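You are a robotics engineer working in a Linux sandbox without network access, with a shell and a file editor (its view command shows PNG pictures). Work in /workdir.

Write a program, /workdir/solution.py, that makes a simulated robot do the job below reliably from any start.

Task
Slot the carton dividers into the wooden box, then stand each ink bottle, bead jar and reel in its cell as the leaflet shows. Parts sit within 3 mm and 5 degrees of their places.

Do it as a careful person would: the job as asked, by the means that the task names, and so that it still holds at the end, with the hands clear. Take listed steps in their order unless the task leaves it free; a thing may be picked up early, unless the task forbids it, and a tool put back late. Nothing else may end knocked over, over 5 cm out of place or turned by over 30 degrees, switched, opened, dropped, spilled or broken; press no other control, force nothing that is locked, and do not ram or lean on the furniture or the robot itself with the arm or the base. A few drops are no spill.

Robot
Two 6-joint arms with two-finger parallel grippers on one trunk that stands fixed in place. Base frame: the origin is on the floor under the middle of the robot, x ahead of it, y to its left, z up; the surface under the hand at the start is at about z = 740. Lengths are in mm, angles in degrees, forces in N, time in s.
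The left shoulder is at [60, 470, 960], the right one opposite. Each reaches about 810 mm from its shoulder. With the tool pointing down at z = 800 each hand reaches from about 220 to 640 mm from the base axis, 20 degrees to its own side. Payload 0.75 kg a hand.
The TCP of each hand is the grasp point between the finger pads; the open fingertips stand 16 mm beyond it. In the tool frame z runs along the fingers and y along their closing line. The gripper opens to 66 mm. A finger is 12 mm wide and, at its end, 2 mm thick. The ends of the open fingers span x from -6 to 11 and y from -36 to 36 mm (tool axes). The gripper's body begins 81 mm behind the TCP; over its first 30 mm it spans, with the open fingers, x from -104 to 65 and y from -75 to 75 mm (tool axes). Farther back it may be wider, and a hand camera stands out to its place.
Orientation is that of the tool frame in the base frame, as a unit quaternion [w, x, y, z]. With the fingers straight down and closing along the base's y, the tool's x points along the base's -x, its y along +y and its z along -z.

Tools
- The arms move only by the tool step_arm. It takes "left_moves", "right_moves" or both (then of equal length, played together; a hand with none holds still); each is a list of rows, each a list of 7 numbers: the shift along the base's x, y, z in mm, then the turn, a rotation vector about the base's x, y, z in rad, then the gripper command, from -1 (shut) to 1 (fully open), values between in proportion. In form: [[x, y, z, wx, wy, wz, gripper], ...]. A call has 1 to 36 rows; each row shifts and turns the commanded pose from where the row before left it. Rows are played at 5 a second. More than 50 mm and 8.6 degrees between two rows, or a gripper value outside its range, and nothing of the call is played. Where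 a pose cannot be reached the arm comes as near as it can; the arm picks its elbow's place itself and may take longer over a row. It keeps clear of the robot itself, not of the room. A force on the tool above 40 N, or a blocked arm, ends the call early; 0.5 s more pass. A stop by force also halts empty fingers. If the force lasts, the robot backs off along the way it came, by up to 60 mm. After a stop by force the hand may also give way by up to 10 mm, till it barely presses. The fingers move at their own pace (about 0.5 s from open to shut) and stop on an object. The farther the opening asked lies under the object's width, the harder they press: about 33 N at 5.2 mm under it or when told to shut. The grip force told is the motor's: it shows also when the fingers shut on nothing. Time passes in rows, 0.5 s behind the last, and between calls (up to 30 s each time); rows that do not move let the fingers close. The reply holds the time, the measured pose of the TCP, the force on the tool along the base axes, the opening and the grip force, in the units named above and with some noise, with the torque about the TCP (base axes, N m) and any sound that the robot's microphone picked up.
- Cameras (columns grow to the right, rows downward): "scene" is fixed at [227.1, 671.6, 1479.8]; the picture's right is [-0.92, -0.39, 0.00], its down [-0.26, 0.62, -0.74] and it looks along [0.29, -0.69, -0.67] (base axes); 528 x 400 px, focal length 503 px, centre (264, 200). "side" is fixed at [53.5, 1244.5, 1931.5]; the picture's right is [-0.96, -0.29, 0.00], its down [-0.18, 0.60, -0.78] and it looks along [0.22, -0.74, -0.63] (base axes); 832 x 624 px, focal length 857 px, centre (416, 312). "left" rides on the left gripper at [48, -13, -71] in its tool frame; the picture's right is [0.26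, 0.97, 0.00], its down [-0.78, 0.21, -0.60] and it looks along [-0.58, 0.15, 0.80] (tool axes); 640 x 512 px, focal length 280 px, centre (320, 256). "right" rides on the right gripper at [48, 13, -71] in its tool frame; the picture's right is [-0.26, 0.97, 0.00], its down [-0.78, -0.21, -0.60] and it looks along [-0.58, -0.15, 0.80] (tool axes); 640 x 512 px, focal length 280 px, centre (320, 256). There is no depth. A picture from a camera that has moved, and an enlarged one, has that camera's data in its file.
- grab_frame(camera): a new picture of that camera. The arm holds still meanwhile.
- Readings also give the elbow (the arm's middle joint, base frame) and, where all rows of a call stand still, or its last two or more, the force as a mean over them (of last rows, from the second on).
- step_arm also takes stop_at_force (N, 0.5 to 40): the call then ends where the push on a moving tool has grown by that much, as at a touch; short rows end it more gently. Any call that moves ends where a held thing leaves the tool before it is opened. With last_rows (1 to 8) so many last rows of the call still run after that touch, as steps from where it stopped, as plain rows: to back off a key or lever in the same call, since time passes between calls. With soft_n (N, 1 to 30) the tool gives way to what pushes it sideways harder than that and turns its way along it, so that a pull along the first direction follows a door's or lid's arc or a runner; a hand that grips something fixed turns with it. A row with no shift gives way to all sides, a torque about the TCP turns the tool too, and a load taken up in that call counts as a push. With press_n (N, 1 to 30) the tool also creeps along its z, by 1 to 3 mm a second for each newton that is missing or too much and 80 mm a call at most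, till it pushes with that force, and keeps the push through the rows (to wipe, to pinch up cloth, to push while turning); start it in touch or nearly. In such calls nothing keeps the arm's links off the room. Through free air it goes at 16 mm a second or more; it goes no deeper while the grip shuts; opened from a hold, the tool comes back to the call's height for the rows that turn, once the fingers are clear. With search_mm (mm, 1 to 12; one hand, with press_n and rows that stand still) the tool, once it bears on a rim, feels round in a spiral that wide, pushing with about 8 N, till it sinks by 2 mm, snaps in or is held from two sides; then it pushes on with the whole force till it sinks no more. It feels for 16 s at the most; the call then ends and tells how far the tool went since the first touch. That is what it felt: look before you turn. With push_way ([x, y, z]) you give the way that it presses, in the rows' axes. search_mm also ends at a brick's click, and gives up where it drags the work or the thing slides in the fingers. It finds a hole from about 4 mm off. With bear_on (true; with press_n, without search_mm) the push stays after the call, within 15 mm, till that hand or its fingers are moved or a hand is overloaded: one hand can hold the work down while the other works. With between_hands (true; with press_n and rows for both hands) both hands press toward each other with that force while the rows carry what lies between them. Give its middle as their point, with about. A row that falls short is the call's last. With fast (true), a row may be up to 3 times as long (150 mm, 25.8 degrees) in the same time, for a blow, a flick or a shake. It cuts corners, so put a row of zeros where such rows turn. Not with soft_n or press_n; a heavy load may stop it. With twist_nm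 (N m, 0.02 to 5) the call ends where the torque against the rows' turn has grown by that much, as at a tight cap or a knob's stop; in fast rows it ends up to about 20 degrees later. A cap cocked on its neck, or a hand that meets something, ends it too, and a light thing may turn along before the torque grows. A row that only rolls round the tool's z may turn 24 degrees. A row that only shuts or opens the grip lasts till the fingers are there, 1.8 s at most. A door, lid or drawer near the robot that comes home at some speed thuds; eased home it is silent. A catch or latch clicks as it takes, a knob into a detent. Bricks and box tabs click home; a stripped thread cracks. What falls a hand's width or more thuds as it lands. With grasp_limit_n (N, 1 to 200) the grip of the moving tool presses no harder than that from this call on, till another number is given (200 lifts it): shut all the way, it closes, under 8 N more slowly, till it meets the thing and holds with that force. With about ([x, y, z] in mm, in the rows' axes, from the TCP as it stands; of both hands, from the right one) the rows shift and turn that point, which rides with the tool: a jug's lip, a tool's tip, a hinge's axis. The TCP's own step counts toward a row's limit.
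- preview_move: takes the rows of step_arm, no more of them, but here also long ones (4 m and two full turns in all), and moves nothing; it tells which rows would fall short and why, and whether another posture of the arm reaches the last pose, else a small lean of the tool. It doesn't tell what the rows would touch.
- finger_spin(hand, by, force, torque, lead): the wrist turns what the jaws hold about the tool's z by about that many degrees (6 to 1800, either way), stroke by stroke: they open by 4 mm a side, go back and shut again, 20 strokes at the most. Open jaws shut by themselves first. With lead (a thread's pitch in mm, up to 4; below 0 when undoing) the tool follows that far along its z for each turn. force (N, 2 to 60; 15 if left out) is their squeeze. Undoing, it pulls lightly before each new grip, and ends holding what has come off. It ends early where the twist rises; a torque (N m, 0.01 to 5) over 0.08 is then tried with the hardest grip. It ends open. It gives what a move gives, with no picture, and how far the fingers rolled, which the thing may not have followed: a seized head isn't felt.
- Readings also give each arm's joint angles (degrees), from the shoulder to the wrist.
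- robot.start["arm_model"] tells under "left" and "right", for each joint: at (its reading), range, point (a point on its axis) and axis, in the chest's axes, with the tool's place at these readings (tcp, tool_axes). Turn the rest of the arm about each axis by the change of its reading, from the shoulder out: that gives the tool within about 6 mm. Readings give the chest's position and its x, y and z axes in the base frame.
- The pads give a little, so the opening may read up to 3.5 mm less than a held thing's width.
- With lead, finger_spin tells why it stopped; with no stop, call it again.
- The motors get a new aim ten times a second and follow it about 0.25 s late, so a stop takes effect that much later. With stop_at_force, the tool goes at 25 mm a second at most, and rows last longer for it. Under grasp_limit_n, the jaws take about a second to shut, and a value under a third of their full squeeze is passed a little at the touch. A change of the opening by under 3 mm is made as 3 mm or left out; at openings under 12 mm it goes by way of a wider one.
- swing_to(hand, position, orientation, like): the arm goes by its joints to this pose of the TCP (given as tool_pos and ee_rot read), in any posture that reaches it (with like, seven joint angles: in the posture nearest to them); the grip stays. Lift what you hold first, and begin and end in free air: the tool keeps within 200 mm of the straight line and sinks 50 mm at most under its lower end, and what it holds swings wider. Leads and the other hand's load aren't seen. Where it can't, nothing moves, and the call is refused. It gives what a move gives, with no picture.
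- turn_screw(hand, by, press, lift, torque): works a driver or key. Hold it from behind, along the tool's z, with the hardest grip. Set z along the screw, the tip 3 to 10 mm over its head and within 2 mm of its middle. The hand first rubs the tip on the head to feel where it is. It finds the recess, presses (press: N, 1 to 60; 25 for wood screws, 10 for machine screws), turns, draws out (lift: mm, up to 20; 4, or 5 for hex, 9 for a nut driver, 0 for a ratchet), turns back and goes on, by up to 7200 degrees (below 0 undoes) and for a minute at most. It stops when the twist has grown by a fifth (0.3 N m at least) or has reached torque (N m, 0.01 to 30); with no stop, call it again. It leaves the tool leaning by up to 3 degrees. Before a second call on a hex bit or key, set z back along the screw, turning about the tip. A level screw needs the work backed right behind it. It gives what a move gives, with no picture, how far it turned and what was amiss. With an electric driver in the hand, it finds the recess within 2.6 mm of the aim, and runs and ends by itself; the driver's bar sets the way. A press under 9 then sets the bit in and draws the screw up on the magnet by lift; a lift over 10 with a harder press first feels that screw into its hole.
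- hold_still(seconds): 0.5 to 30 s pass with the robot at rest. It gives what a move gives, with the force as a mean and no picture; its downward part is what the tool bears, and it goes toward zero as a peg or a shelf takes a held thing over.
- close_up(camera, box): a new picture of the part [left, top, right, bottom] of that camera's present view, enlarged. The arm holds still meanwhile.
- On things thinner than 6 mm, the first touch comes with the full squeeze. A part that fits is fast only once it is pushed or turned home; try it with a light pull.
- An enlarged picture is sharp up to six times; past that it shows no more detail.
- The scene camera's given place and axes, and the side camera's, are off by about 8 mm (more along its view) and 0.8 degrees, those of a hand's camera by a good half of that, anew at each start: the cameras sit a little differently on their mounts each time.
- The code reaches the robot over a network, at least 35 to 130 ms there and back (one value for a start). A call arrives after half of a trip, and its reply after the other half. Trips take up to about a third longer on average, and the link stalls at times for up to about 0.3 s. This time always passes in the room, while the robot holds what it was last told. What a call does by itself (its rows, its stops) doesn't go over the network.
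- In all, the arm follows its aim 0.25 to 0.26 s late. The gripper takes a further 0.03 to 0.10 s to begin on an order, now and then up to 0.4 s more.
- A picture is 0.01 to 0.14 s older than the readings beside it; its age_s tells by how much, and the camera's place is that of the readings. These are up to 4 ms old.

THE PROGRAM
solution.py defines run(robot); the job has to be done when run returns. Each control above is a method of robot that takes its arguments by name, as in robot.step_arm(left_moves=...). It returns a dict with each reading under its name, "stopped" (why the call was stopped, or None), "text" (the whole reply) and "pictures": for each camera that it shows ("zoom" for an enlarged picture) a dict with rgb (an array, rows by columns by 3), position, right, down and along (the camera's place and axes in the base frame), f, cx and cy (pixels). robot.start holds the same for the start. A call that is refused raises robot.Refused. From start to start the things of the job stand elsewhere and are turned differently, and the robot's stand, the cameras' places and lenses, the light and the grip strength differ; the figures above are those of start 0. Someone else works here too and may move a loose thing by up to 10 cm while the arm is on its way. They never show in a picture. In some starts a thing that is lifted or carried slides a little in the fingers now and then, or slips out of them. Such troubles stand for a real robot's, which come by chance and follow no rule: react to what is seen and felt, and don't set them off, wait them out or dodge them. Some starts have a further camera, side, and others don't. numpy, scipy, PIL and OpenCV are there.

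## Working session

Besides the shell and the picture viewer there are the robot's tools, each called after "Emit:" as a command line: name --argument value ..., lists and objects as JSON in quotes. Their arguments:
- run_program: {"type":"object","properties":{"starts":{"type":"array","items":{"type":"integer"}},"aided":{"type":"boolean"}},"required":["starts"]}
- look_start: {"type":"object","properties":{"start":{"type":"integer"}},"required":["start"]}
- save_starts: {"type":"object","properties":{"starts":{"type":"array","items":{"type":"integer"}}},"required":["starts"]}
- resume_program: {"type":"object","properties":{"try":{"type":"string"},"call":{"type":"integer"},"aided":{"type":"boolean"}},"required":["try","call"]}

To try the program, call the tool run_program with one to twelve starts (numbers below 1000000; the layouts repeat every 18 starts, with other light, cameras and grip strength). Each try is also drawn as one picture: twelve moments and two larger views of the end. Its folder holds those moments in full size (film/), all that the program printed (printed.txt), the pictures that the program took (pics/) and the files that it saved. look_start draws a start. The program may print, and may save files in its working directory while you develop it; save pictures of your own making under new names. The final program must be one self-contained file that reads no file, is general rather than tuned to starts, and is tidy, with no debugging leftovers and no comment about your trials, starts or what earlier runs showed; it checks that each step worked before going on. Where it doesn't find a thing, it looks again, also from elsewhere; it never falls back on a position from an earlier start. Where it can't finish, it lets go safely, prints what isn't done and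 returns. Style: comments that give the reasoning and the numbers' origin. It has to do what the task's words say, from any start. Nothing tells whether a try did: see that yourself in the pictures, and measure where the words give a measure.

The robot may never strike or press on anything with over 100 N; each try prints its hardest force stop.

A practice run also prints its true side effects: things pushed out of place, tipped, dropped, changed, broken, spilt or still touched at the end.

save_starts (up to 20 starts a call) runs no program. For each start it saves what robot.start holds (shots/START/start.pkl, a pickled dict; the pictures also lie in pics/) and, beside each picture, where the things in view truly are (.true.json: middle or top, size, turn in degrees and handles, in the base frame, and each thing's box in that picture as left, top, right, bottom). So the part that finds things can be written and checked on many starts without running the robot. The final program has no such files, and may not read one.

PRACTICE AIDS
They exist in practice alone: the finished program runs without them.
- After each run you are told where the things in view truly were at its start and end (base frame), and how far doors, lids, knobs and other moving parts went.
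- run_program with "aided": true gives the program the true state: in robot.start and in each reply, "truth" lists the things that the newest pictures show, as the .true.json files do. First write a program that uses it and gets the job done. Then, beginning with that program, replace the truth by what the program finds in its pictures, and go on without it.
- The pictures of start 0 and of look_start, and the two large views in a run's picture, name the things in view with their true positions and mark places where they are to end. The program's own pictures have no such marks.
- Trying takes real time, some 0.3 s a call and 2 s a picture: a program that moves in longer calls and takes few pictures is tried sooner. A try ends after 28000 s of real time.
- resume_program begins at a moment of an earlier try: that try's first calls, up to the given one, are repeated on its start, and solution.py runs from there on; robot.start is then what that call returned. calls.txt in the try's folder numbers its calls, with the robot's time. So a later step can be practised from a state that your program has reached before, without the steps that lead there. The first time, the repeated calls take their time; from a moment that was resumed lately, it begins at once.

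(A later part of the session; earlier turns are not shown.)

View /workdir/pics/m.png

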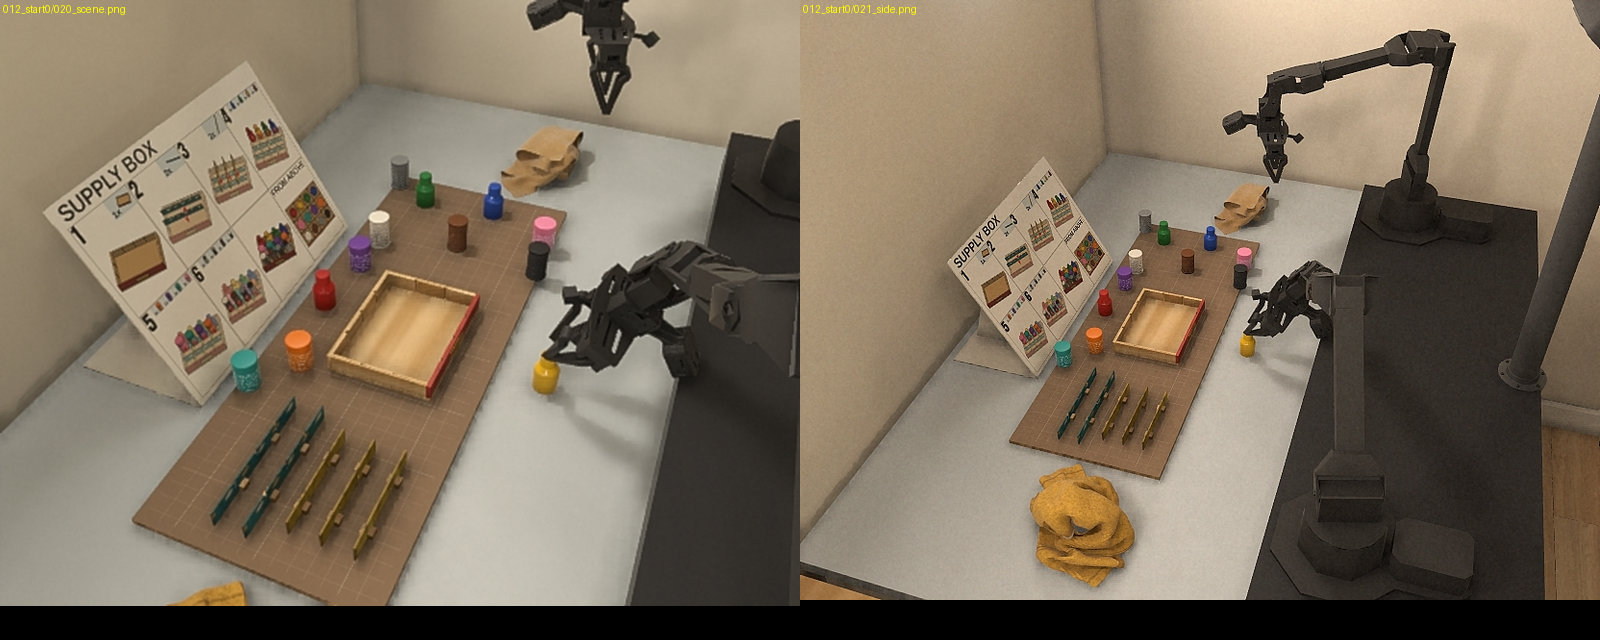

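```bash
cd /workdir && wc -l src/* && cat src/00_dev.py src/01_base.py src/02_view.py
```

```text
    29 src/00_dev.py
   103 src/01_base.py
   286 src/02_view.py
   355 src/03_arm.py
   250 src/04_things.py
   221 src/05_find.py
   247 src/06_plan.py
   261 src/07_hands.py
   161 src/08_job.py
   193 src/09_job.py
    62 src/kin0.py
  2168 total
import pickle, time  #DEV
LOG = []  #DEV
CLOCK = [0.0, 0]  #DEV
def note(kind, arm=None, **k):  #DEV
    if "reply" in k:  #DEV
        r = k.pop("reply"); CLOCK[0] = r.get("t", CLOCK[0]); k.update(stopped=r["stopped"], text=r["text"] if r["stopped"] or "sound" in r["text"] else None)  #DEV
        if k["text"]: print("   !!", CLOCK, r["stopped"], [l for l in r["text"].split("\n") if not l.startswith(("left", "right", "chest", "t:"))])  #DEV
    if arm is not None:  #DEV
        P = arm.pose; k.update(hand=arm.hand, q=arm.q.copy(), aim=arm.aim_q.copy(), p=P.p, R=P.R, opening=arm.opening, squeeze=arm.squeeze, force=arm.force, trim=arm.trim.copy(), mount=(arm.mount.p, arm.mount.R))  #DEV
    LOG.append(dict(kind=kind, t=CLOCK[0], call=CLOCK[1], **k))  #DEV
def say(*a):  #DEV
    import numpy as np  #DEV
    print("%.0f/%d p%d" % (CLOCK[0], CLOCK[1], NPIC[0]), *[(str(np.round(v, 2).tolist()).replace(",", "") if isinstance(v, (np.ndarray, float, np.floating)) else v) for v in a])  #DEV
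NPIC = [0]  #DEV
class Spy:  #DEV
    def __init__(s, robot): s.r = robot; s.start = robot.start; s.Refused = robot.Refused; s.truth = None  #DEV
    def __getattr__(s, n):  #DEV
        def f(**k):  #DEV
            CLOCK[1] += 1; r = getattr(s.r, n)(**k)  #DEV
            if n in ("grab_frame", "close_up"): NPIC[0] += 1  #DEV
            s.truth = r.get("truth") or s.truth  #DEV
            return r  #DEV
        return f  #DEV
def noteview(job, arm, v, **k):  #DEV
    S = job.scene; note("view", arm, n=NPIC[0], cam=(v.pose.p, v.pose.R), light=v.light, mat=(S.mat.p, S.mat.R), located=v.located, things=[t.pose and (t.pose.p, t.pose.R) for t in [S.box] + S.dividers + S.items], held=arm.held and arm.held.name, **k)  #DEV
def hopstr(h):  #DEV
    if h is None: return "NONE"  #DEV
    t = h.grasp.tool; return "%s%d%s x%d h%d>%s(%.1f)" % (h.arm.hand[0].upper(), round(np.arccos(-t.R[2, 2]) / DEG), "f" if t.R[1, 1] < 0 else "", t(PAD)[0], t(PAD)[2], "" if h.last else "%d,%d%s" % (*h.end.p[:2], "" if h.end.R[2, 2] > .5 else "L"), h.cost)  #DEV
def dump(): pickle.dump(LOG, open("log.pkl", "wb"))  #DEV
"""Slot the dividers into the supply box, then stand the bottles, jars and reels in their cells.

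The arms' readings are off by several degrees, so nothing is placed by them alone. Each hand picture is
fitted to the grid printed on the work mat, which tells where the hand truly is; the box, the parts and
the fingers are measured in the same pictures. The readings only bridge the way from one picture to the
next. Lengths are in mm and angles in rad, unless said otherwise.
"""
import itertools
from contextlib import contextmanager

import cv2
import numpy as np
from scipy.optimize import least_squares, linear_sum_assignment
from scipy.spatial.distance import cdist
from scipy.spatial.transform import Rotation

DEG = np.pi / 180
X, Y, Z = np.eye(3)

TABLE_Z = 740.0                     # from the robot's description
MAT_Z = 749.0                       # the mat is 9 mm thick
MAT_HALF = np.array([150.0, 380.0])
GRID = 20.0                         # pitch of the mat's lines; every fifth from its middle is bold


class Failed(Exception):
    """A step did not work out."""


def unit(v):
    return v / (np.linalg.norm(v, axis=-1, keepdims=True) + 1e-12)


def norm(v):
    return np.linalg.norm(v, axis=-1)


def dot(a, b):
    return (a * b).sum(-1)


def rot_x(a):
    c, s = np.cos(a), np.sin(a)
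    return np.array([[1, 0, 0], [0, c, -s], [0, s, c]])


def rot_y(a):
    c, s = np.cos(a), np.sin(a)
    return np.array([[c, 0, s], [0, 1, 0], [-s, 0, c]])


def rot_z(a):
    c, s = np.cos(a), np.sin(a)
    return np.array([[c, -s, 0], [s, c, 0], [0, 0, 1]])


def rot(vector):
    return cv2.Rodrigues(np.asarray(vector, float))[0]


def rotvec(R):
    return Rotation.from_matrix(R).as_rotvec()


def turn_between(a, b):
    """The shortest rotation vector that takes one direction to another."""
    return unit(np.cross(a, b)) * np.arctan2(norm(np.cross(a, b)), a @ b)


def wrap(a):
    return (a + np.pi) % (2 * np.pi) - np.pi


class Pose:
    """A rigid frame: origin p, axes in the columns of R. Calling it maps its points outward."""

    def __init__(self, p=(0, 0, 0), R=np.eye(3)):
        self.p, self.R = np.array(p, float), R

    def __matmul__(self, other):
        return Pose(self.p + self.R @ other.p, self.R @ other.R)

    def __call__(self, points):
        return np.asarray(points, float) @ self.R.T + self.p

    def local(self, points):
        return (points - self.p) @ self.R

    def inv(self):
        return Pose(-self.R.T @ self.p, self.R.T)

    def shifted(self, d):
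        return Pose(self.p + d, self.R)

    def nudged(self, d):
        """Shifted by d[:3] and turned about its own origin by d[3:], both in the outer axes."""
        return Pose(self.p + d[:3], rot(d[3:]) @ self.R)

    def minus(self, other):
        """The nudge that takes the other pose to this one."""
        return np.r_[self.p - other.p, rotvec(self.R @ other.R.T)]


# ---------------------------------------------------------------- pictures

def blur(image, sigma):
    return cv2.GaussianBlur(image, (0, 0), sigma)


def sample(image, uv):
    """The image's values at any array of pixel places."""
    flat = np.clip(uv, -1e4, 1e4).astype(np.float32).reshape(-1, 2)
    padded = np.zeros(((len(flat) // 1024 + 1) * 1024, 2), np.float32)
    padded[:len(flat)] = flat
    out = cv2.remap(image, padded.reshape(-1, 1024, 2), None, cv2.INTER_LINEAR, borderMode=cv2.BORDER_REPLICATE)
    return out.reshape((-1,) + image.shape[2:])[:len(flat)].reshape(uv.shape[:-1] + image.shape[2:])


class View:
    """A picture and its camera. Colours are kept as logarithms: light and colour cast then only add."""

    def __init__(self, picture):
        u, _, vt = np.linalg.svd(np.stack([picture[k] for k in ("right", "down", "along")], 1))
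        self.told = Pose(picture["position"], u @ vt)
        self.pose = self.told
        self.f = float(picture["f"])
        self.centre = np.array([picture["cx"], picture["cy"]]) - 0.5
        self.rgb = np.asarray(picture["rgb"])
        self.log = np.log(self.rgb.astype(np.float32) + 8)      # the 8 calms the grain in the dark
        self.smooth = blur(self.log, 0.8)
        self.hidden = np.zeros(self.rgb.shape[:2], np.uint8)    # what the hand's own fingers cover
        self.light = np.zeros(3)
        self.located = False

    def px(self, points):
        p = self.pose.local(points)
        return p[..., :2] / np.maximum(p[..., 2:], 1e-2) * self.f + self.centre

    def ray(self, uv):
        return unit(np.concatenate([(uv - self.centre) / self.f, np.ones_like(uv[..., :1])], -1) @ self.pose.R.T)

    def at_height(self, uv, z):
        d = self.ray(np.asarray(uv, float))
        return self.pose.p + d * (z - self.pose.p[2]) / np.minimum(d[..., 2:], -1e-3)

    def inside(self, uv, margin=3):
        size = np.array(self.hidden.shape[::-1])
        return np.all((uv > margin) & (uv < size - 1 - margin), axis=-1)

    def shows(self, uv):
        return self.inside(uv) & (sample(self.hidden, uv) == 0)

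    def paint(self, mask, points):
        """Fill in what the hull of these points covers in the picture."""
        points = points[self.pose.local(points)[:, 2] > 5]
        if len(points) > 2:
            cv2.fillConvexPoly(mask, cv2.convexHull(np.round(self.px(points)).astype(np.int32)), 255)
        return mask


def corners(low, high):
    return np.array(list(itertools.product(*zip(low, high))), float)


def along_lines(lines, step):
    """Points about a step apart on straight pieces (a, b), and the direction at each."""
    points, ways = [], []
    for a, b in lines:
        a, b = np.array(a, float), np.array(b, float)
        n = max(1, round(norm(b - a) / step))
        points.append(a + np.outer((np.arange(n) + 0.5) / n, b - a))
        ways.append(np.tile(unit(b - a), (n, 1)))
    return np.concatenate(points), np.concatenate(ways)


def image_normals(view, points, ways):
    uv = view.px(points)
    tangent = unit(view.px(points + 0.1 * ways) - uv)
    return uv, np.stack([tangent[..., 1], -tangent[..., 0]], -1)


def edge_offsets(view, uv, normal, reach):
    """How many pixels along each normal the best colour step lies, and how strong it is."""
    offsets = np.arange(-reach - 1.5, reach + 1.6, 0.5)
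    beside = np.stack([-normal[:, 1], normal[:, 0]], -1)[:, None, None] * np.array([-1.5, 0, 1.5])[:, None]
    places = uv[:, None, None] + offsets[:, None, None] * normal[:, None, None] + beside
    line = np.exp(sample(view.log, places)).mean(2)
    # Dividing by the wider surroundings' level counts dark and bright edges alike without shifting them.
    step = norm((line[:, 4:] + line[:, 3:-1] - line[:, 1:-3] - line[:, :-4]) / (2 * line.mean(1, keepdims=True) + 20))
    offsets = offsets[2:-2]
    peak = (step[:, 1:-1] >= step[:, :-2]) & (step[:, 1:-1] >= step[:, 2:])
    merit = peak * np.sqrt(step[:, 1:-1]) * np.exp(-0.7 * (offsets[1:-1] / reach) ** 2)
    i, rows = merit.argmax(1) + 1, np.arange(len(uv))
    a, b, c = step[rows, i - 1], step[rows, i], step[rows, i + 1]
    fine = np.clip(0.25 * (a - c) / np.minimum(a - 2 * b + c, -1e-9), -0.3, 0.3)
    return offsets[i] + fine, b * (merit.max(1) > 0)


class Fit:
    """Result of fit_edges: the numbers, their spread, and how many outline points lie on an edge."""

    def __init__(self, x, info, hits, shown):
        self.x, self.info, self.hits, self.shown = x, info, hits, shown
        self.spread = np.sqrt(np.diag(np.linalg.inv(info)))
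        self.share = hits / max(shown, 1)


def fit_edges(outline, spread, views, reaches=(6, 3, 2), in_sight=None):
    """Find the numbers x (expected: zero, give or take spread) that lay an outline on the pictures' edges.

    outline(x, view) gives points, their directions, and which of them face the camera;
    in_sight(view, points) tells which points no other thing hides.
    """
    spread = np.asarray(spread, float)
    x, eye = np.zeros(len(spread)), np.eye(len(spread))
    fit = Fit(x, np.diag(spread ** -2), 0, 0)
    unblocked = [in_sight(view, outline(x, view)[0]) if in_sight else True for view in views]
    for reach in reaches:
        slopes, misses, weights = [], [], []
        for view, free in zip(views, unblocked):
            points, ways, facing = outline(x, view)
            uv, normal = image_normals(view, points, ways)
            use = facing & free & view.shows(uv)
            if use.sum() < 3:
                continue
            uv, normal = uv[use], normal[use]
            miss, strength = edge_offsets(view, uv, normal, reach)
            moved = [view.px(outline(x + 0.01 * spread * e, view)[0][use]) for e in eye]
            slopes.append(np.stack([((m - uv) * normal).sum(1) / 0.01 for m in moved], 1))
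            misses.append(miss)
            weights.append(np.clip((strength - 0.04) / 0.08, 0, 1))     # grain alone makes steps of 0.04
        if not slopes:
            return fit
        J, miss, weight = np.concatenate(slopes), np.concatenate(misses), np.concatenate(weights)
        d = np.zeros(len(x))
        for scale in np.geomspace(reach, max(0.7, reach / 4), 7):
            w = weight / (1 + ((J @ d - miss) / scale) ** 2) ** 2
            H = (J.T * w) @ J + eye
            d = np.linalg.solve(H, (J.T * w) @ miss - x / spread)
        x = x + d * spread
        hits = (weight * (np.abs(J @ d - miss) < 1.0)).sum()
        fit = Fit(x, H / np.outer(spread, spread), hits, len(miss))
    return fit


# ---------------------------------------------------------------- the mat

MAT_COLOUR = np.log(np.array([145.0, 110.0, 85.0]) + 8)     # the light that all colours here refer to

# The grid in pieces of one pitch: their middles from the mat's middle, and the direction across each.
_pieces = np.array([(x, y + 10, 0, 1, 0, 0) for x in range(-120, 121, 20) for y in range(-360, 360, 20)]
                   + [(x + 10, y, 0, 0, 1, 0) for x in range(-140, 140, 20) for y in range(-360, 361, 20)], float)
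GRID_AT, GRID_ACROSS = _pieces[:, :3], _pieces[:, 3:]


def mat_coloured(log):
    red, yellow = log[..., 0] - log[..., 1], log[..., 1] - log[..., 2]
    return (red > 0.16) & (red < 0.48) & (yellow > 0.06) & (yellow < 0.45)


def find_mat(view):
    """The mat's pose, to 2 cm or so, from a fixed camera: the rectangle that is brown within, not around."""
    cell = 5.0
    xs, ys = np.arange(100, 1000, cell), np.arange(-800, 800, cell)
    uv = view.px(np.stack([*np.meshgrid(xs, ys, indexing="ij"), np.full((len(xs), len(ys)), MAT_Z)], -1))
    log = sample(blur(view.log, 1), uv)
    level = log.mean(-1)
    pale = (log[..., 0] - log[..., 2] < 0.3) & (level > np.median(level[view.inside(uv)]))
    vote = ((mat_coloured(log) * 1.0 - pale) * view.inside(uv)).astype(np.float32)
    best = []
    for yaw in np.arange(-30, 31, 1.5) * DEG:
        around = np.stack([*np.meshgrid(np.arange(-70, 71), np.arange(-90, 91), indexing="ij")], -1) * cell
        out = (np.abs(around @ rot_z(yaw)[:2, :2]) - MAT_HALF).max(-1)
        kernel = ((out < 0) * 2.0 - (out < 40)) * (out > -60)
        score = cv2.filter2D(vote, -1, kernel.astype(np.float32), borderType=cv2.BORDER_CONSTANT)
        i, j = np.unravel_index(score.argmax(), score.shape)
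        best.append((score[i, j] / np.abs(kernel).sum(), xs[i], ys[j], yaw))
    score, x, y, yaw = max(best)
    return Pose([x, y, MAT_Z], rot_z(yaw)), score


class GridFit:
    """Moves a view's camera until the mat's grid lies on the pale lines in the picture."""

    def __init__(self, view, mat, cover):
        self.view, self.mat = view, mat
        self.at, self.across = mat(GRID_AT), GRID_ACROSS @ mat.R.T
        smooth, grey = blur(view.log, 1.5), view.log.mean(2)
        level = smooth.mean(2)
        slope = np.hypot(cv2.Sobel(level, cv2.CV_32F, 1, 0), cv2.Sobel(level, cv2.CV_32F, 0, 1)) / 8
        bare = mat_coloured(smooth) & (slope < 0.035) & (cover == 0)    # real edges are steeper than the lines
        self.bare = cv2.erode(bare.astype(np.uint8), np.ones((5, 5))).astype(np.float32)
        self.ridge = np.clip(blur(grey, 0.8) - blur(grey, 2.5), -0.12, 0.12) * self.bare
        self.smooth = smooth

    def profiles(self, half, step):
        """For each piece in sight: its brightness from side to side, and how a camera nudge shifts it."""
        view, along = self.view, np.cross(Z, self.across)
        uv, normal = image_normals(view, self.at, along)
        scale = np.abs(((view.px(self.at + self.across) - uv) * normal).sum(1))     # pixels per mm
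        use = np.flatnonzero(view.inside(uv, 5) & (scale > 0.45) & (sample(self.bare, uv) > 0.5))
        offsets = np.arange(-half, half + 1e-6, step)
        places = view.px(self.at[use, None, None] + offsets[:, None, None] * self.across[use, None, None]
                         + np.linspace(-9, 9, 19)[:, None] * along[use, None, None])
        sight, n = self.at[use] - view.pose.p, self.across[use].copy()
        n[:, 2] = -(sight * n).sum(1) / sight[:, 2]
        return use, offsets, sample(self.ridge, places).mean(2), np.c_[n, np.cross(sight, n)], scale[use]

    def search(self, mm, rad):
        """Try many heights and turns; under the right ones all lines are off by the same part of a pitch."""
        rng = np.random.default_rng(0)
        for shrink in (1, 0.35):
            use, offsets, profile, J, _ = self.profiles(GRID / 2, 0.25)
            phase = np.clip(profile.max(1), 0, 0.012) ** 2 * np.exp(2j * np.pi * offsets[profile.argmax(1)] / GRID)
            spread = np.array([0, 0, mm, rad, rad, rad]) * shrink
            tries = rng.normal(size=(2000, 6)) * spread
            for jitter in (0.3, 0.12, 0.05, 0.02):
                sums = np.exp(2j * np.pi / GRID * (tries @ J.T)) @ (phase[:, None] * GRID_ACROSS[use, :2])
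                order = np.argsort(-np.abs(sums).sum(1))
                best, shift = tries[order[0]].copy(), -np.angle(sums[order[0]]) * GRID / (2 * np.pi)
                tries = np.repeat(tries[order[:15]], 30, 0) + rng.normal(size=(450, 6)) * spread * jitter
            best[:2] = self.mat.R[:2, :2] @ shift
            self.view.pose = self.view.pose.nudged(best)

    def count_lines(self, expected, mm):
        """The grid repeats: shift by whole pitches, so that the bold lines and the mat's rim fit too."""
        use, _, profile, _, scale = self.profiles(1.0, 0.25)
        power = np.log(np.maximum(profile.max(1), 0.002) / np.minimum(scale, 2.0))
        for axis in (0, 1):
            mine = (GRID_ACROSS[use, axis] > 0) & (profile.max(1) > 0.003)
            if mine.sum() < 5:
                continue
            line, bold = np.round(GRID_AT[use[mine], axis] / GRID), power[mine] - np.median(power[mine])
            way, steps = self.mat.R[:, axis], np.arange(-5, 6)
            off = (self.view.pose.p - expected) @ way
            score = [np.clip(bold[(line + k) % 5 == 0] - 0.3, -0.5, 0.5).sum() * 2 - 0.5 * ((off + k * GRID) / mm) ** 2
                     + self.rim_fits(axis, k * GRID) for k in steps]
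            self.view.pose = self.view.pose.shifted(way * GRID * steps[np.argmax(score)])

    def rim_fits(self, axis, shift):
        """At how many places along the mat's two rims it is brown just within and not just outside."""
        along = np.outer(np.arange(-MAT_HALF[1 - axis], MAT_HALF[1 - axis], 10), (Y, X)[axis])
        across = np.outer([1, -1], MAT_HALF[axis] + np.array([-6, 14])) - shift
        uv = self.view.px(self.mat(along + across[:, :, None, None] * (X, Y)[axis]))
        brown = mat_coloured(sample(self.smooth, uv))
        return (self.view.shows(uv).all(1) & brown[:, 0] & ~brown[:, 1]).sum()

    def refine(self):
        """Least squares on the lines' middles. Gives the information matrix, or None if the fit is poor."""
        start, prior = self.view.pose, np.diag([1 / 5.0] * 3 + [1 / 0.02] * 3) ** 2
        for half in (3.5, 1.5, 1.5):
            use, offsets, profile, J, scale = self.profiles(half, 0.125)
            top = profile.argmax(1)
            clear = (top > 0) & (top < len(offsets) - 1) & (profile.max(1) > 0.004)
            if clear.sum() < 12:
                return None
            crest = np.clip(profile - 0.6 * profile.max(1, keepdims=True), 0, None)[clear]
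            A, miss = (J * scale[:, None])[clear], -(crest @ offsets) / crest.sum(1) * scale[clear]
            d = np.zeros(6)
            for px in (3, 1.5, 0.8, 0.5, 0.4, 0.4):
                w = 1 / (1 + ((A @ d - miss) / px) ** 2) ** 2 / 0.25 ** 2
                H = (A.T * w) @ A
                d = np.linalg.solve(H + prior, (A.T * w) @ miss + prior @ start.minus(self.view.pose))
            self.view.pose = self.view.pose.nudged(d)
        good = use[clear][np.abs(A @ d - miss) < 0.5]
        if len(good) < 0.65 * clear.sum() or GRID_ACROSS[good, :2].sum(0).min() < 4:
            return None
        self.view.light = np.median(sample(self.smooth, self.view.px(self.at[good] + 5 * self.across[good])), 0) - MAT_COLOUR
        return H


def locate_view(view, mat, cover, mm, rad):
    """Correct a view's pose, which is good to about mm and rad. Gives the fit's information, or None."""
    grid, expected = GridFit(view, mat, cover), view.pose
    if mm < 4:
        info = grid.refine()
        if info is not None and norm(view.pose.p - expected.p) < 7:
            return info
        view.pose = expected
    grid.search(mm, rad)
    if grid.refine() is not None:
        grid.count_lines(expected.p, 1.5 * mm)
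        info, moved = grid.refine(), view.pose.minus(expected)
        if info is not None and norm(moved[:3]) < 5 * mm and norm(moved[3:]) < 5 * rad:
            return info
    view.pose = expected
    return None
```

```bash
cd /workdir && cat src/03_arm.py
```

```text
# ---------------------------------------------------------------- the arms

# Link lengths as in the arm model. The upper arm is cranked: 300 mm up and 59.55 mm ahead.
UPPER, CRANK, FORE, HAND = np.hypot(59.55, 300), np.arctan2(300, 59.55), 300.0, 199.74
STRAIGHT = np.pi / 2 - CRANK        # the elbow's reading when the arm is stretched
LINK_TO_TOOL = np.array([[0.0, 0, 1], [0, 1, 0], [-1, 0, 0]])
OPEN = 66.0
PAD = np.array([2.85, 0, 9.0])      # where the fingers bear on a thing: near their tips, as they toe in

# Joints in the order waist, shoulder, elbow, forearm roll, wrist, hand roll. A joint rests anywhere within
# STICKS of where its aim would put it, and lands within about SCATTER when it does move.
STICKS = np.array([0.25, 0.70, 0.40, 0.06, 0.06, 0.12]) * DEG
SCATTER = np.array([0.08, 0.13, 0.15, 0.1, 0.1, 0.1]) * DEG
SAG = np.array([0, 0.095, 0.095, 0.6, 0.5, 0]) * DEG       # how far it hangs under its aim, per N m

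# A finger's corners: tool x, outward from half the opening, tool z. It is a wedge, and toes in by 6 degrees.
TIP_NEAR, TIP_FAR, TIP_OUTER = (7.74, -0.17, 15.4), (-2.04, -0.17, 15.4), (7.74, 2.04, 15.4)
ROOT_FAR, BACK_OUTER = (-24.05, 5.98, -45), (13.52, 15.14, -14)
FINGER_OUTLINE = along_lines([(TIP_NEAR, TIP_FAR), (TIP_FAR, ROOT_FAR), (TIP_OUTER, BACK_OUTER)], 1.25)
FINGER_HULL = np.array([TIP_NEAR, TIP_FAR, TIP_OUTER, (-2.04, 2.04, 15.4), ROOT_FAR, BACK_OUTER,
                        (-12.7, 15.1, -14), (21, 5, -45), (21, 27, -40), (-24, 27, -40),
                        (22, 6, -62), (22, 28, -62), (-24, 6, -62), (-24, 28, -62)])

# The gripper's body in the tool frame: rail, palm, the large camera housing, the hand camera.
BODY = np.array([[(-26, -50, -100), (26, 50, -62)], [(-26, -75, -104), (26, 75, -81)], [(-36, -45, -200), (36, 45, -100)],
                 [(-111, -23, -140), (-30, 23, -92)], [(36, -24, -100), (65, 24, -68)]], float)


def on_finger(points, side, opening):
    return (np.asarray(points, float) + Y * opening / 2) * [1, side, 1]


def tool_axes(heading, lean, flipped=False):
    """Fingers down, their tips swung toward the heading by lean; the camera is behind them unless flipped."""
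    return rot_z(heading) @ rot_y(-lean) @ np.diag([1.0, -1, -1] if flipped else [-1.0, 1, -1])


class Chain:
    """Kinematics of one arm."""

    def __init__(self, shoulder):
        self.shoulder = np.array(shoulder, float)

    def frames(self, q):
        """A point on each joint's axis, the axes, and the tool's pose."""
        waist = rot_z(q[0])
        elbow = self.shoulder + waist @ rot_y(q[1] - CRANK)[:, 0] * UPPER
        fore = waist @ rot_y(q[1] + q[2] - np.pi / 2) @ rot_x(q[3])
        wrist = elbow + fore[:, 0] * FORE
        R = fore @ rot_y(q[4]) @ rot_x(q[5]) @ LINK_TO_TOOL
        points = np.array([self.shoulder, self.shoulder, elbow, wrist, wrist, wrist])
        axes = np.array([Z, waist[:, 1], waist[:, 1], fore[:, 0], fore[:, 1], R[:, 2]])
        return points, axes, Pose(wrist + R[:, 2] * HAND, R)

    def forward(self, q):
        return self.frames(q)[2]

    def jacobian(self, q, point=(0, 0, 0)):
        points, axes, tool = self.frames(q)
        return np.r_[np.cross(axes, tool(point) - points).T, axes.T]

    def load(self, q):
        """Gravity's torque on each joint in N m, with rough link masses: only its course matters."""
        points, axes, tool = self.frames(q)
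        shoulder, elbow, wrist = points[1:4]
        torque = np.zeros(6)
        for kg, at, joints in ((0.8, 0.3 * shoulder + 0.7 * elbow, 2), (1.1, (elbow + wrist) / 2, 3),
                               (1.1, tool([-13, 0, -114]), 6)):
            lever = at - points[:joints]
            torque[:joints] += 9.81e-3 * kg * (lever[:, 0] * axes[:joints, 1] - lever[:, 1] * axes[:joints, 0])
        return torque

    def inverse(self, pose, near=None):
        """The joints for a pose or an array of poses, elbow up. Out of reach, the arm comes out straight."""
        x, y, z = np.moveaxis(pose.R, -1, 0)
        w = pose.p - z * HAND - self.shoulder
        d = np.clip(norm(w), 50, UPPER + FORE - 1e-6)
        waist, rise = np.arctan2(w[..., 1], w[..., 0]), np.arctan2(w[..., 2], norm(w[..., :2]))
        upper = rise + np.arccos((UPPER ** 2 + d * d - FORE ** 2) / (2 * UPPER * d))
        fore = rise - np.arccos((FORE ** 2 + d * d - UPPER ** 2) / (2 * FORE * d))
        ahead = np.stack([np.cos(fore) * np.cos(waist), np.cos(fore) * np.sin(waist), np.sin(fore)], -1)
        side = np.stack([-np.sin(waist), np.cos(waist), 0 * waist], -1)
        q = np.stack([waist, CRANK - upper, STRAIGHT + upper - fore,
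                      np.arctan2(dot(side, z), dot(np.cross(side, ahead), z)), np.arccos(np.clip(dot(ahead, z), -1, 1)),
                      np.arctan2(dot(ahead, y), -dot(ahead, x))], -1)
        return q if near is None else near + wrap(q - near)


class Arm:
    """One arm: what it reads, where it truly is, and moves that make up for its friction."""

    # Expected size of what makes the readings wrong: six joint zeros, six gives under load, the mat's place.
    ERRORS = np.r_[0.02, 0.03, 0.035, 0.04, 0.04, 0.04, 1e-6, 0.001, 0.003, 0.01, 0.01, 0.03, 25, 25, 3]

    def __init__(self, robot, hand):
        self.robot, self.hand, self.sign = robot, hand, (-1 if hand == "left" else 1)
        start = robot.start
        self.chain = Chain(np.add(start["chest position"], start["arm_model"][hand]["point"][1]))
        self.read(start)
        told = self.chain.forward(self.q).inv() @ View(start["pictures"][hand]).told
        self.mount = Pose([48, 12.7 * self.sign, -70.8], told.R)
        self.errors, self.samples = np.zeros(len(self.ERRORS)), []
        self.rest, self.rest_at = np.zeros(6), self.q     # what the last picture adds to the model, and where
        self.trim = np.zeros(6)                           # learnt part of how far the joints hang off their aim
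        self.aim_q = self.q - self.hang(self.q)
        self.aim = self.chain.forward(self.aim_q)
        self.grip = OPEN
        self.held, self.width = None, 0.0                 # the thing in the fingers
        self.gripped, self.slid = Pose(), np.zeros(6)     # its pose in the tool when taken, and its shift since
        self.empty = 0.0                                  # what the opening reads when shut on nothing
        self.view, self.light = None, np.zeros(3)         # the last picture, until the arm moves on
        self.partner = None

    def read(self, reply):
        """Take the joints from a reply, sharpened by the tool's pose, which is told more finely."""
        j, s = np.radians(reply[self.hand + "_joint angles"]), self.sign
        q = np.array([s * j[0], j[1], j[3], s * j[4], j[5], s * j[6]])
        told = Pose(reply[self.hand + "_tool_pos"], Rotation.from_quat(np.roll(reply[self.hand + "_ee_rot"], -1)).as_matrix())
        weight = np.array([1 / 0.07] * 3 + [1 / 0.0006] * 3)
        J = self.chain.jacobian(q) * weight[:, None]
        self.q = q + np.linalg.solve(J.T @ J + np.eye(6) / 0.0007 ** 2, J.T @ (weight * told.minus(self.chain.forward(q))))
        self.opening = reply[self.hand + "_gripper_width"]
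        self.squeeze = reply[self.hand + "_finger_force"]
        self.force = np.array(reply[self.hand + "_ft_force"], float)

    # -- where the hand truly is

    def modelled(self, q, errors, load):
        return self.chain.forward(q + errors[:6] + errors[6:12] * load).shifted(errors[12:])

    def nearness(self, q):
        return np.exp(-(((q - self.rest_at) / [0.3, 0.5, 0.9, 0.9, 0.9, 1.2]) ** 2).sum())

    def true_pose(self, q):
        return self.modelled(q, self.errors, self.chain.load(q)).nudged(self.rest * self.nearness(q))

    @property
    def pose(self):
        return self.true_pose(self.q)

    def hold_after(self, slid):
        return Pose(PAD).nudged(slid) @ Pose(-PAD) @ self.gripped

    @property
    def hold(self):
        """The held thing's pose in the tool."""
        return self.hold_after(self.slid)

    def rough_joints(self, pose):
        return self.chain.inverse(pose.shifted(-self.errors[12:])) - self.errors[:6]

    def joints(self, pose, near=None):
        """The readings at which the hand truly has this pose."""
        q = self.rough_joints(pose)
        q = q if near is None else near + wrap(q - near)
        plain = pose.nudged(-self.rest * self.nearness(q)).shifted(-self.errors[12:])
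        return self.chain.inverse(plain, q) - self.errors[:6] - self.errors[6:12] * self.chain.load(q)

    def learn(self, camera, info):
        """Take in a picture's true camera pose: refit the model at a new posture, keep the rest as local."""
        model_info = np.diag([1 / 0.7] * 3 + [1 / 0.003] * 3) ** 2
        if all(np.abs(self.q - s[0]).max() > 12 * DEG for s in self.samples) and len(self.samples) < 40:
            weight = np.linalg.cholesky(np.linalg.inv(np.linalg.inv(info) + np.linalg.inv(model_info))).T
            self.samples.append((self.q, self.chain.load(self.q), camera, weight))

            def misses(e):
                return np.concatenate([e] + [w @ seen.minus(self.modelled(q, e * self.ERRORS, load) @ self.mount)
                                             for q, load, seen, w in self.samples])
            self.errors = self.ERRORS * least_squares(misses, self.errors / self.ERRORS, loss="soft_l1", f_scale=2,
                                                      max_nfev=30 if len(self.samples) < 5 else 3).x
            self.rest = np.zeros(6)
        expected = self.pose @ self.mount
        camera = expected.nudged(np.linalg.solve(info + model_info, info @ camera.minus(expected)))
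        self.rest = (camera @ self.mount.inv()).minus(self.modelled(self.q, self.errors, self.chain.load(self.q)))
        self.rest_at = self.q
        return camera

    def picture(self):
        view = View(self.robot.grab_frame(camera=self.hand)["pictures"][self.hand])
        view.pose, view.opening = self.mount, self.opening
        self.hide_fingers(view)
        view.pose = self.pose @ self.mount
        return view

    def close_up(self, points, margin=14):
        """An enlarged picture around the points, from where the last whole picture was taken."""
        whole = self.view
        uv, size = whole.px(points), np.array(whole.hidden.shape[::-1])
        half = size / 2 * np.clip(((np.ptp(uv, axis=0) + 2 * margin) / size).max(), 1 / 5, 1)
        middle = np.clip((uv.min(0) + uv.max(0)) / 2, half, size - half)
        box = [int(round(v)) for v in np.r_[middle - half, middle + half]]
        view = View(self.robot.close_up(camera=self.hand, box=box)["pictures"]["zoom"])
        view.pose, view.opening = self.mount, self.opening
        self.hide_fingers(view)
        view.pose, view.light, view.located = whole.pose @ whole.told.inv() @ view.told, whole.light, whole.located
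        return view

    def hide_fingers(self, view):
        for side in (-1, 1):
            view.paint(view.hidden, on_finger(FINGER_HULL, side, self.opening))
        view.hidden = cv2.dilate(view.hidden, np.ones((7, 7)), iterations=round(view.f / 280))

    def measure_mount(self, views):
        """Where the camera sits on the hand, from the fingers' outlines at different openings."""
        told = self.mount

        def outline(x, view):
            points, ways = FINGER_OUTLINE
            sides = np.repeat([-1, 1], len(points))
            camera = start.nudged(x)
            back = told @ camera.inv()
            inner_shows = view.opening / 2 - sides * camera.p[1] > 8
            return (back(np.concatenate([on_finger(points, s, view.opening) for s in (-1, 1)])),
                    np.concatenate([on_finger(ways, s, 0) for s in (-1, 1)]) @ back.R.T,
                    inner_shows | np.tile(points[:, 0] > TIP_NEAR[0], 2))

        def contrast(shift):
            total = 0
            for view, red in zip(views, reds):
                points, ways, facing = outline(np.r_[shift, 0, 0, 0], view)
                uv, normal = image_normals(view, points[facing], ways[facing])
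                total += np.minimum(np.abs(np.subtract(*sample(red, np.stack([uv + 3 * normal, uv - 3 * normal])))), 0.5).mean()
            return total
        start, reds = told, [blur(v.log[..., 0], 1) for v in views]
        for view in views:
            view.pose, view.hidden = told, np.zeros_like(view.hidden)
        start = told.shifted(max(itertools.product(np.arange(-12.5, 13, 2.5), repeat=3), key=contrast))
        fit = fit_edges(outline, [3, 3, 3, 0.005, 0.005, 0.005], views, (8, 4, 2, 2))
        if fit.share > 0.6:
            self.mount = start.nudged(fit.x)
        return fit.share > 0.6

    # -- moving

    def hang(self, q):
        return SAG * self.chain.load(q) + self.trim

    def play(self, aims, grips=None, **options):
        """Send joint aims, one a row. Gives why the robot stopped, if it did."""
        grips = [self.grip] * len(aims) if grips is None else grips
        self.view = None
        for first in range(0, len(aims), 36):
            rows, sent = [], [self.aim_q] + aims[first:first + 36]
            for q, grip in zip(sent[1:], grips[first:]):
                pose = self.chain.forward(q)
                rows.append([*pose.minus(self.aim).tolist(), float(np.clip(2 * grip / OPEN - 1, -1, 1))])
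                self.aim, self.aim_q, self.grip = pose, q, grip
            reply = self.robot.step_arm(**{self.hand + "_moves": rows}, **options)
            self.read(reply)
            self.partner.read(reply)
            note("play", self, reply=reply, rows=len(rows))  #DEV
            if reply["stopped"]:
                self.regain_aim(sent)
                return str(reply["stopped"])
        return None

    def regain_aim(self, sent):
        """After a stop the robot aims at that point of the call's way which the tool has got to."""
        self.read(self.robot.hold_still(seconds=1.5))
        here = self.chain.forward(self.q - self.hang(self.q))
        way = np.concatenate([np.linspace(a, b, 25) for a, b in zip(sent, sent[1:])])
        self.aim_q = min(way, key=lambda q: norm(self.chain.forward(q).minus(here) * [1, 1, 1, HAND, HAND, HAND]))
        self.aim = self.chain.forward(self.aim_q)
        say("  regain", self.aim.minus(here) * [1, 1, 1, 57.3, 57.3, 57.3])  #DEV
        if norm(self.aim.p - here.p) > 12:      # further than friction explains: it has backed off or given way
            self.aim = Pose(here.p, self.aim.R)

    def follow(self, path, moving=True, opening=None, touching=False):
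        """Go through these joint readings, with each aim ahead by as much as the joint sticks."""
        begin, last, way, aims = self.q, self.q, np.zeros(6), []
        for q in path:
            way = np.where(np.abs(q - last) > 1e-5, np.sign(q - last), way) * moving
            aims += self.between(aims[-1] if aims else self.aim_q, q - self.hang(q) + way * STICKS, 48, 8.3 * DEG)
            last = q
        long_way = norm(self.chain.forward(last).p - self.chain.forward(begin).p) > 25
        rest = 2 if opening not in (None, self.grip) else int(long_way)
        stopped = self.play(aims + aims[-1:] * rest, [self.grip] * len(aims) + [opening or self.grip] * rest)
        if not stopped and not touching:
            # A joint that has slid shows where the middle of its play lies; one that stuck shows a limit.
            miss = self.q - last
            slid = way * (self.q - begin) > 0.06 * DEG
            self.trim += np.clip(miss, -DEG, DEG) * np.where(slid, 0.5, np.where(way != 0, 0.8, 0.3))
        return stopped

    def between(self, a, b, mm, rad):
        """Even steps in the joints from a to b, none longer for the tool than given."""
        n = int(np.abs(b - a).max() / (12 * DEG)) + 1
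        while True:
            path = [a + (b - a) * t for t in np.linspace(0, 1, n + 1)]
            poses = [self.chain.forward(q) for q in path]
            steps = np.array([p.minus(o) for o, p in zip(poses, poses[1:])])
            worst = max(norm(steps[:, :3]).max() / mm, norm(steps[:, 3:]).max() / rad)
            if worst <= 1:
                return path[1:]
            n = max(n + 1, int(np.ceil(n * worst)))

    def straight(self, begin, q, end, mm):
        """Joint readings along the straight way between two true poses."""
        d, path = end.minus(begin), []
        n = int(np.ceil(max(norm(d[:3]) / mm, norm(d[3:]) / (6 * DEG), 1e-3)))
        for t in np.linspace(0, 1, n + 1)[1:]:
            q = self.joints(begin.nudged(d * t), q)
            path.append(q)
        return path

    def line(self, goal, mm=12.0, **options):
        """Straight to a true pose, by mm a row. A joint that has next to nothing to do stays stuck."""
        path = self.straight(self.pose, self.q, goal, mm)
        return self.follow(path, np.abs(np.array(path) - self.q).max(0) > 0.6 * SCATTER, **options)

    def through(self, goals, mm):
        """Straight from goal to goal, where the tool may touch something: what it then misses is not learnt."""
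        path, pose = [self.q], self.pose
        for goal in goals:
            path += self.straight(pose, path[-1], goal, mm)
            pose = goal
        return self.follow(path[1:], np.abs(np.array(path) - self.q).max(0) > 0.6 * SCATTER, touching=True)

    def miss(self, goal, point):
        """Shift of a point of the tool, and turn, that are still lacking."""
        pose = self.pose
        return np.r_[goal(point) - pose(point), rotvec(goal.R @ pose.R.T)]

    def nudge(self, goal, within, point=(0, 0, 0), rows=1):
        """One small correction, by those joints that serve best: a heavy one that moves adds its scatter."""
        J, miss, plans = self.chain.jacobian(self.q, point) / within[:, None], self.miss(goal, point) / within, []
        for heavy in itertools.product((0, 1), repeat=3):
            moving = np.array(heavy + (1, 1, 1))
            A = J * moving
            step = np.linalg.solve(A.T @ A + np.eye(6) / (8 * DEG) ** 2, A.T @ miss)
            plans.append((((A @ step - miss) ** 2).sum() + ((A * SCATTER) ** 2).sum(), step))
        step = min(plans, key=lambda plan: plan[0])[1]
        return self.follow([self.q + step * (i + 1) / rows for i in range(rows)])

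    def settle(self, goal, within, point=(0, 0, 0), tries=8):
        """Correct until the pose is within these six limits (mm along, rad about x, y and z)."""
        for _ in range(tries):
            if np.all(np.abs(self.miss(goal, point)) < within):
                return True
            if self.nudge(goal, within, point):
                return False
            note("settle", self, miss=self.miss(goal, point))  #DEV
        return bool(np.all(np.abs(self.miss(goal, point)) < within))

    def set_grip(self, *openings, **options):
        """Work the fingers, with the heavy joints' aims in the middle of their play, where they stay put."""
        q = np.where(STICKS > 0.2 * DEG, self.q - self.hang(self.q), self.aim_q)
        return self.play([q] * (len(openings) + 1), [openings[0], *openings], **options)


def limits(flat, height, tilt, yaw=None):
    """Limits for settle: mm sideways and in height, degrees of tilt and of yaw."""
    return np.array([flat, flat, height, tilt * DEG, tilt * DEG, (yaw or tilt) * DEG])
```

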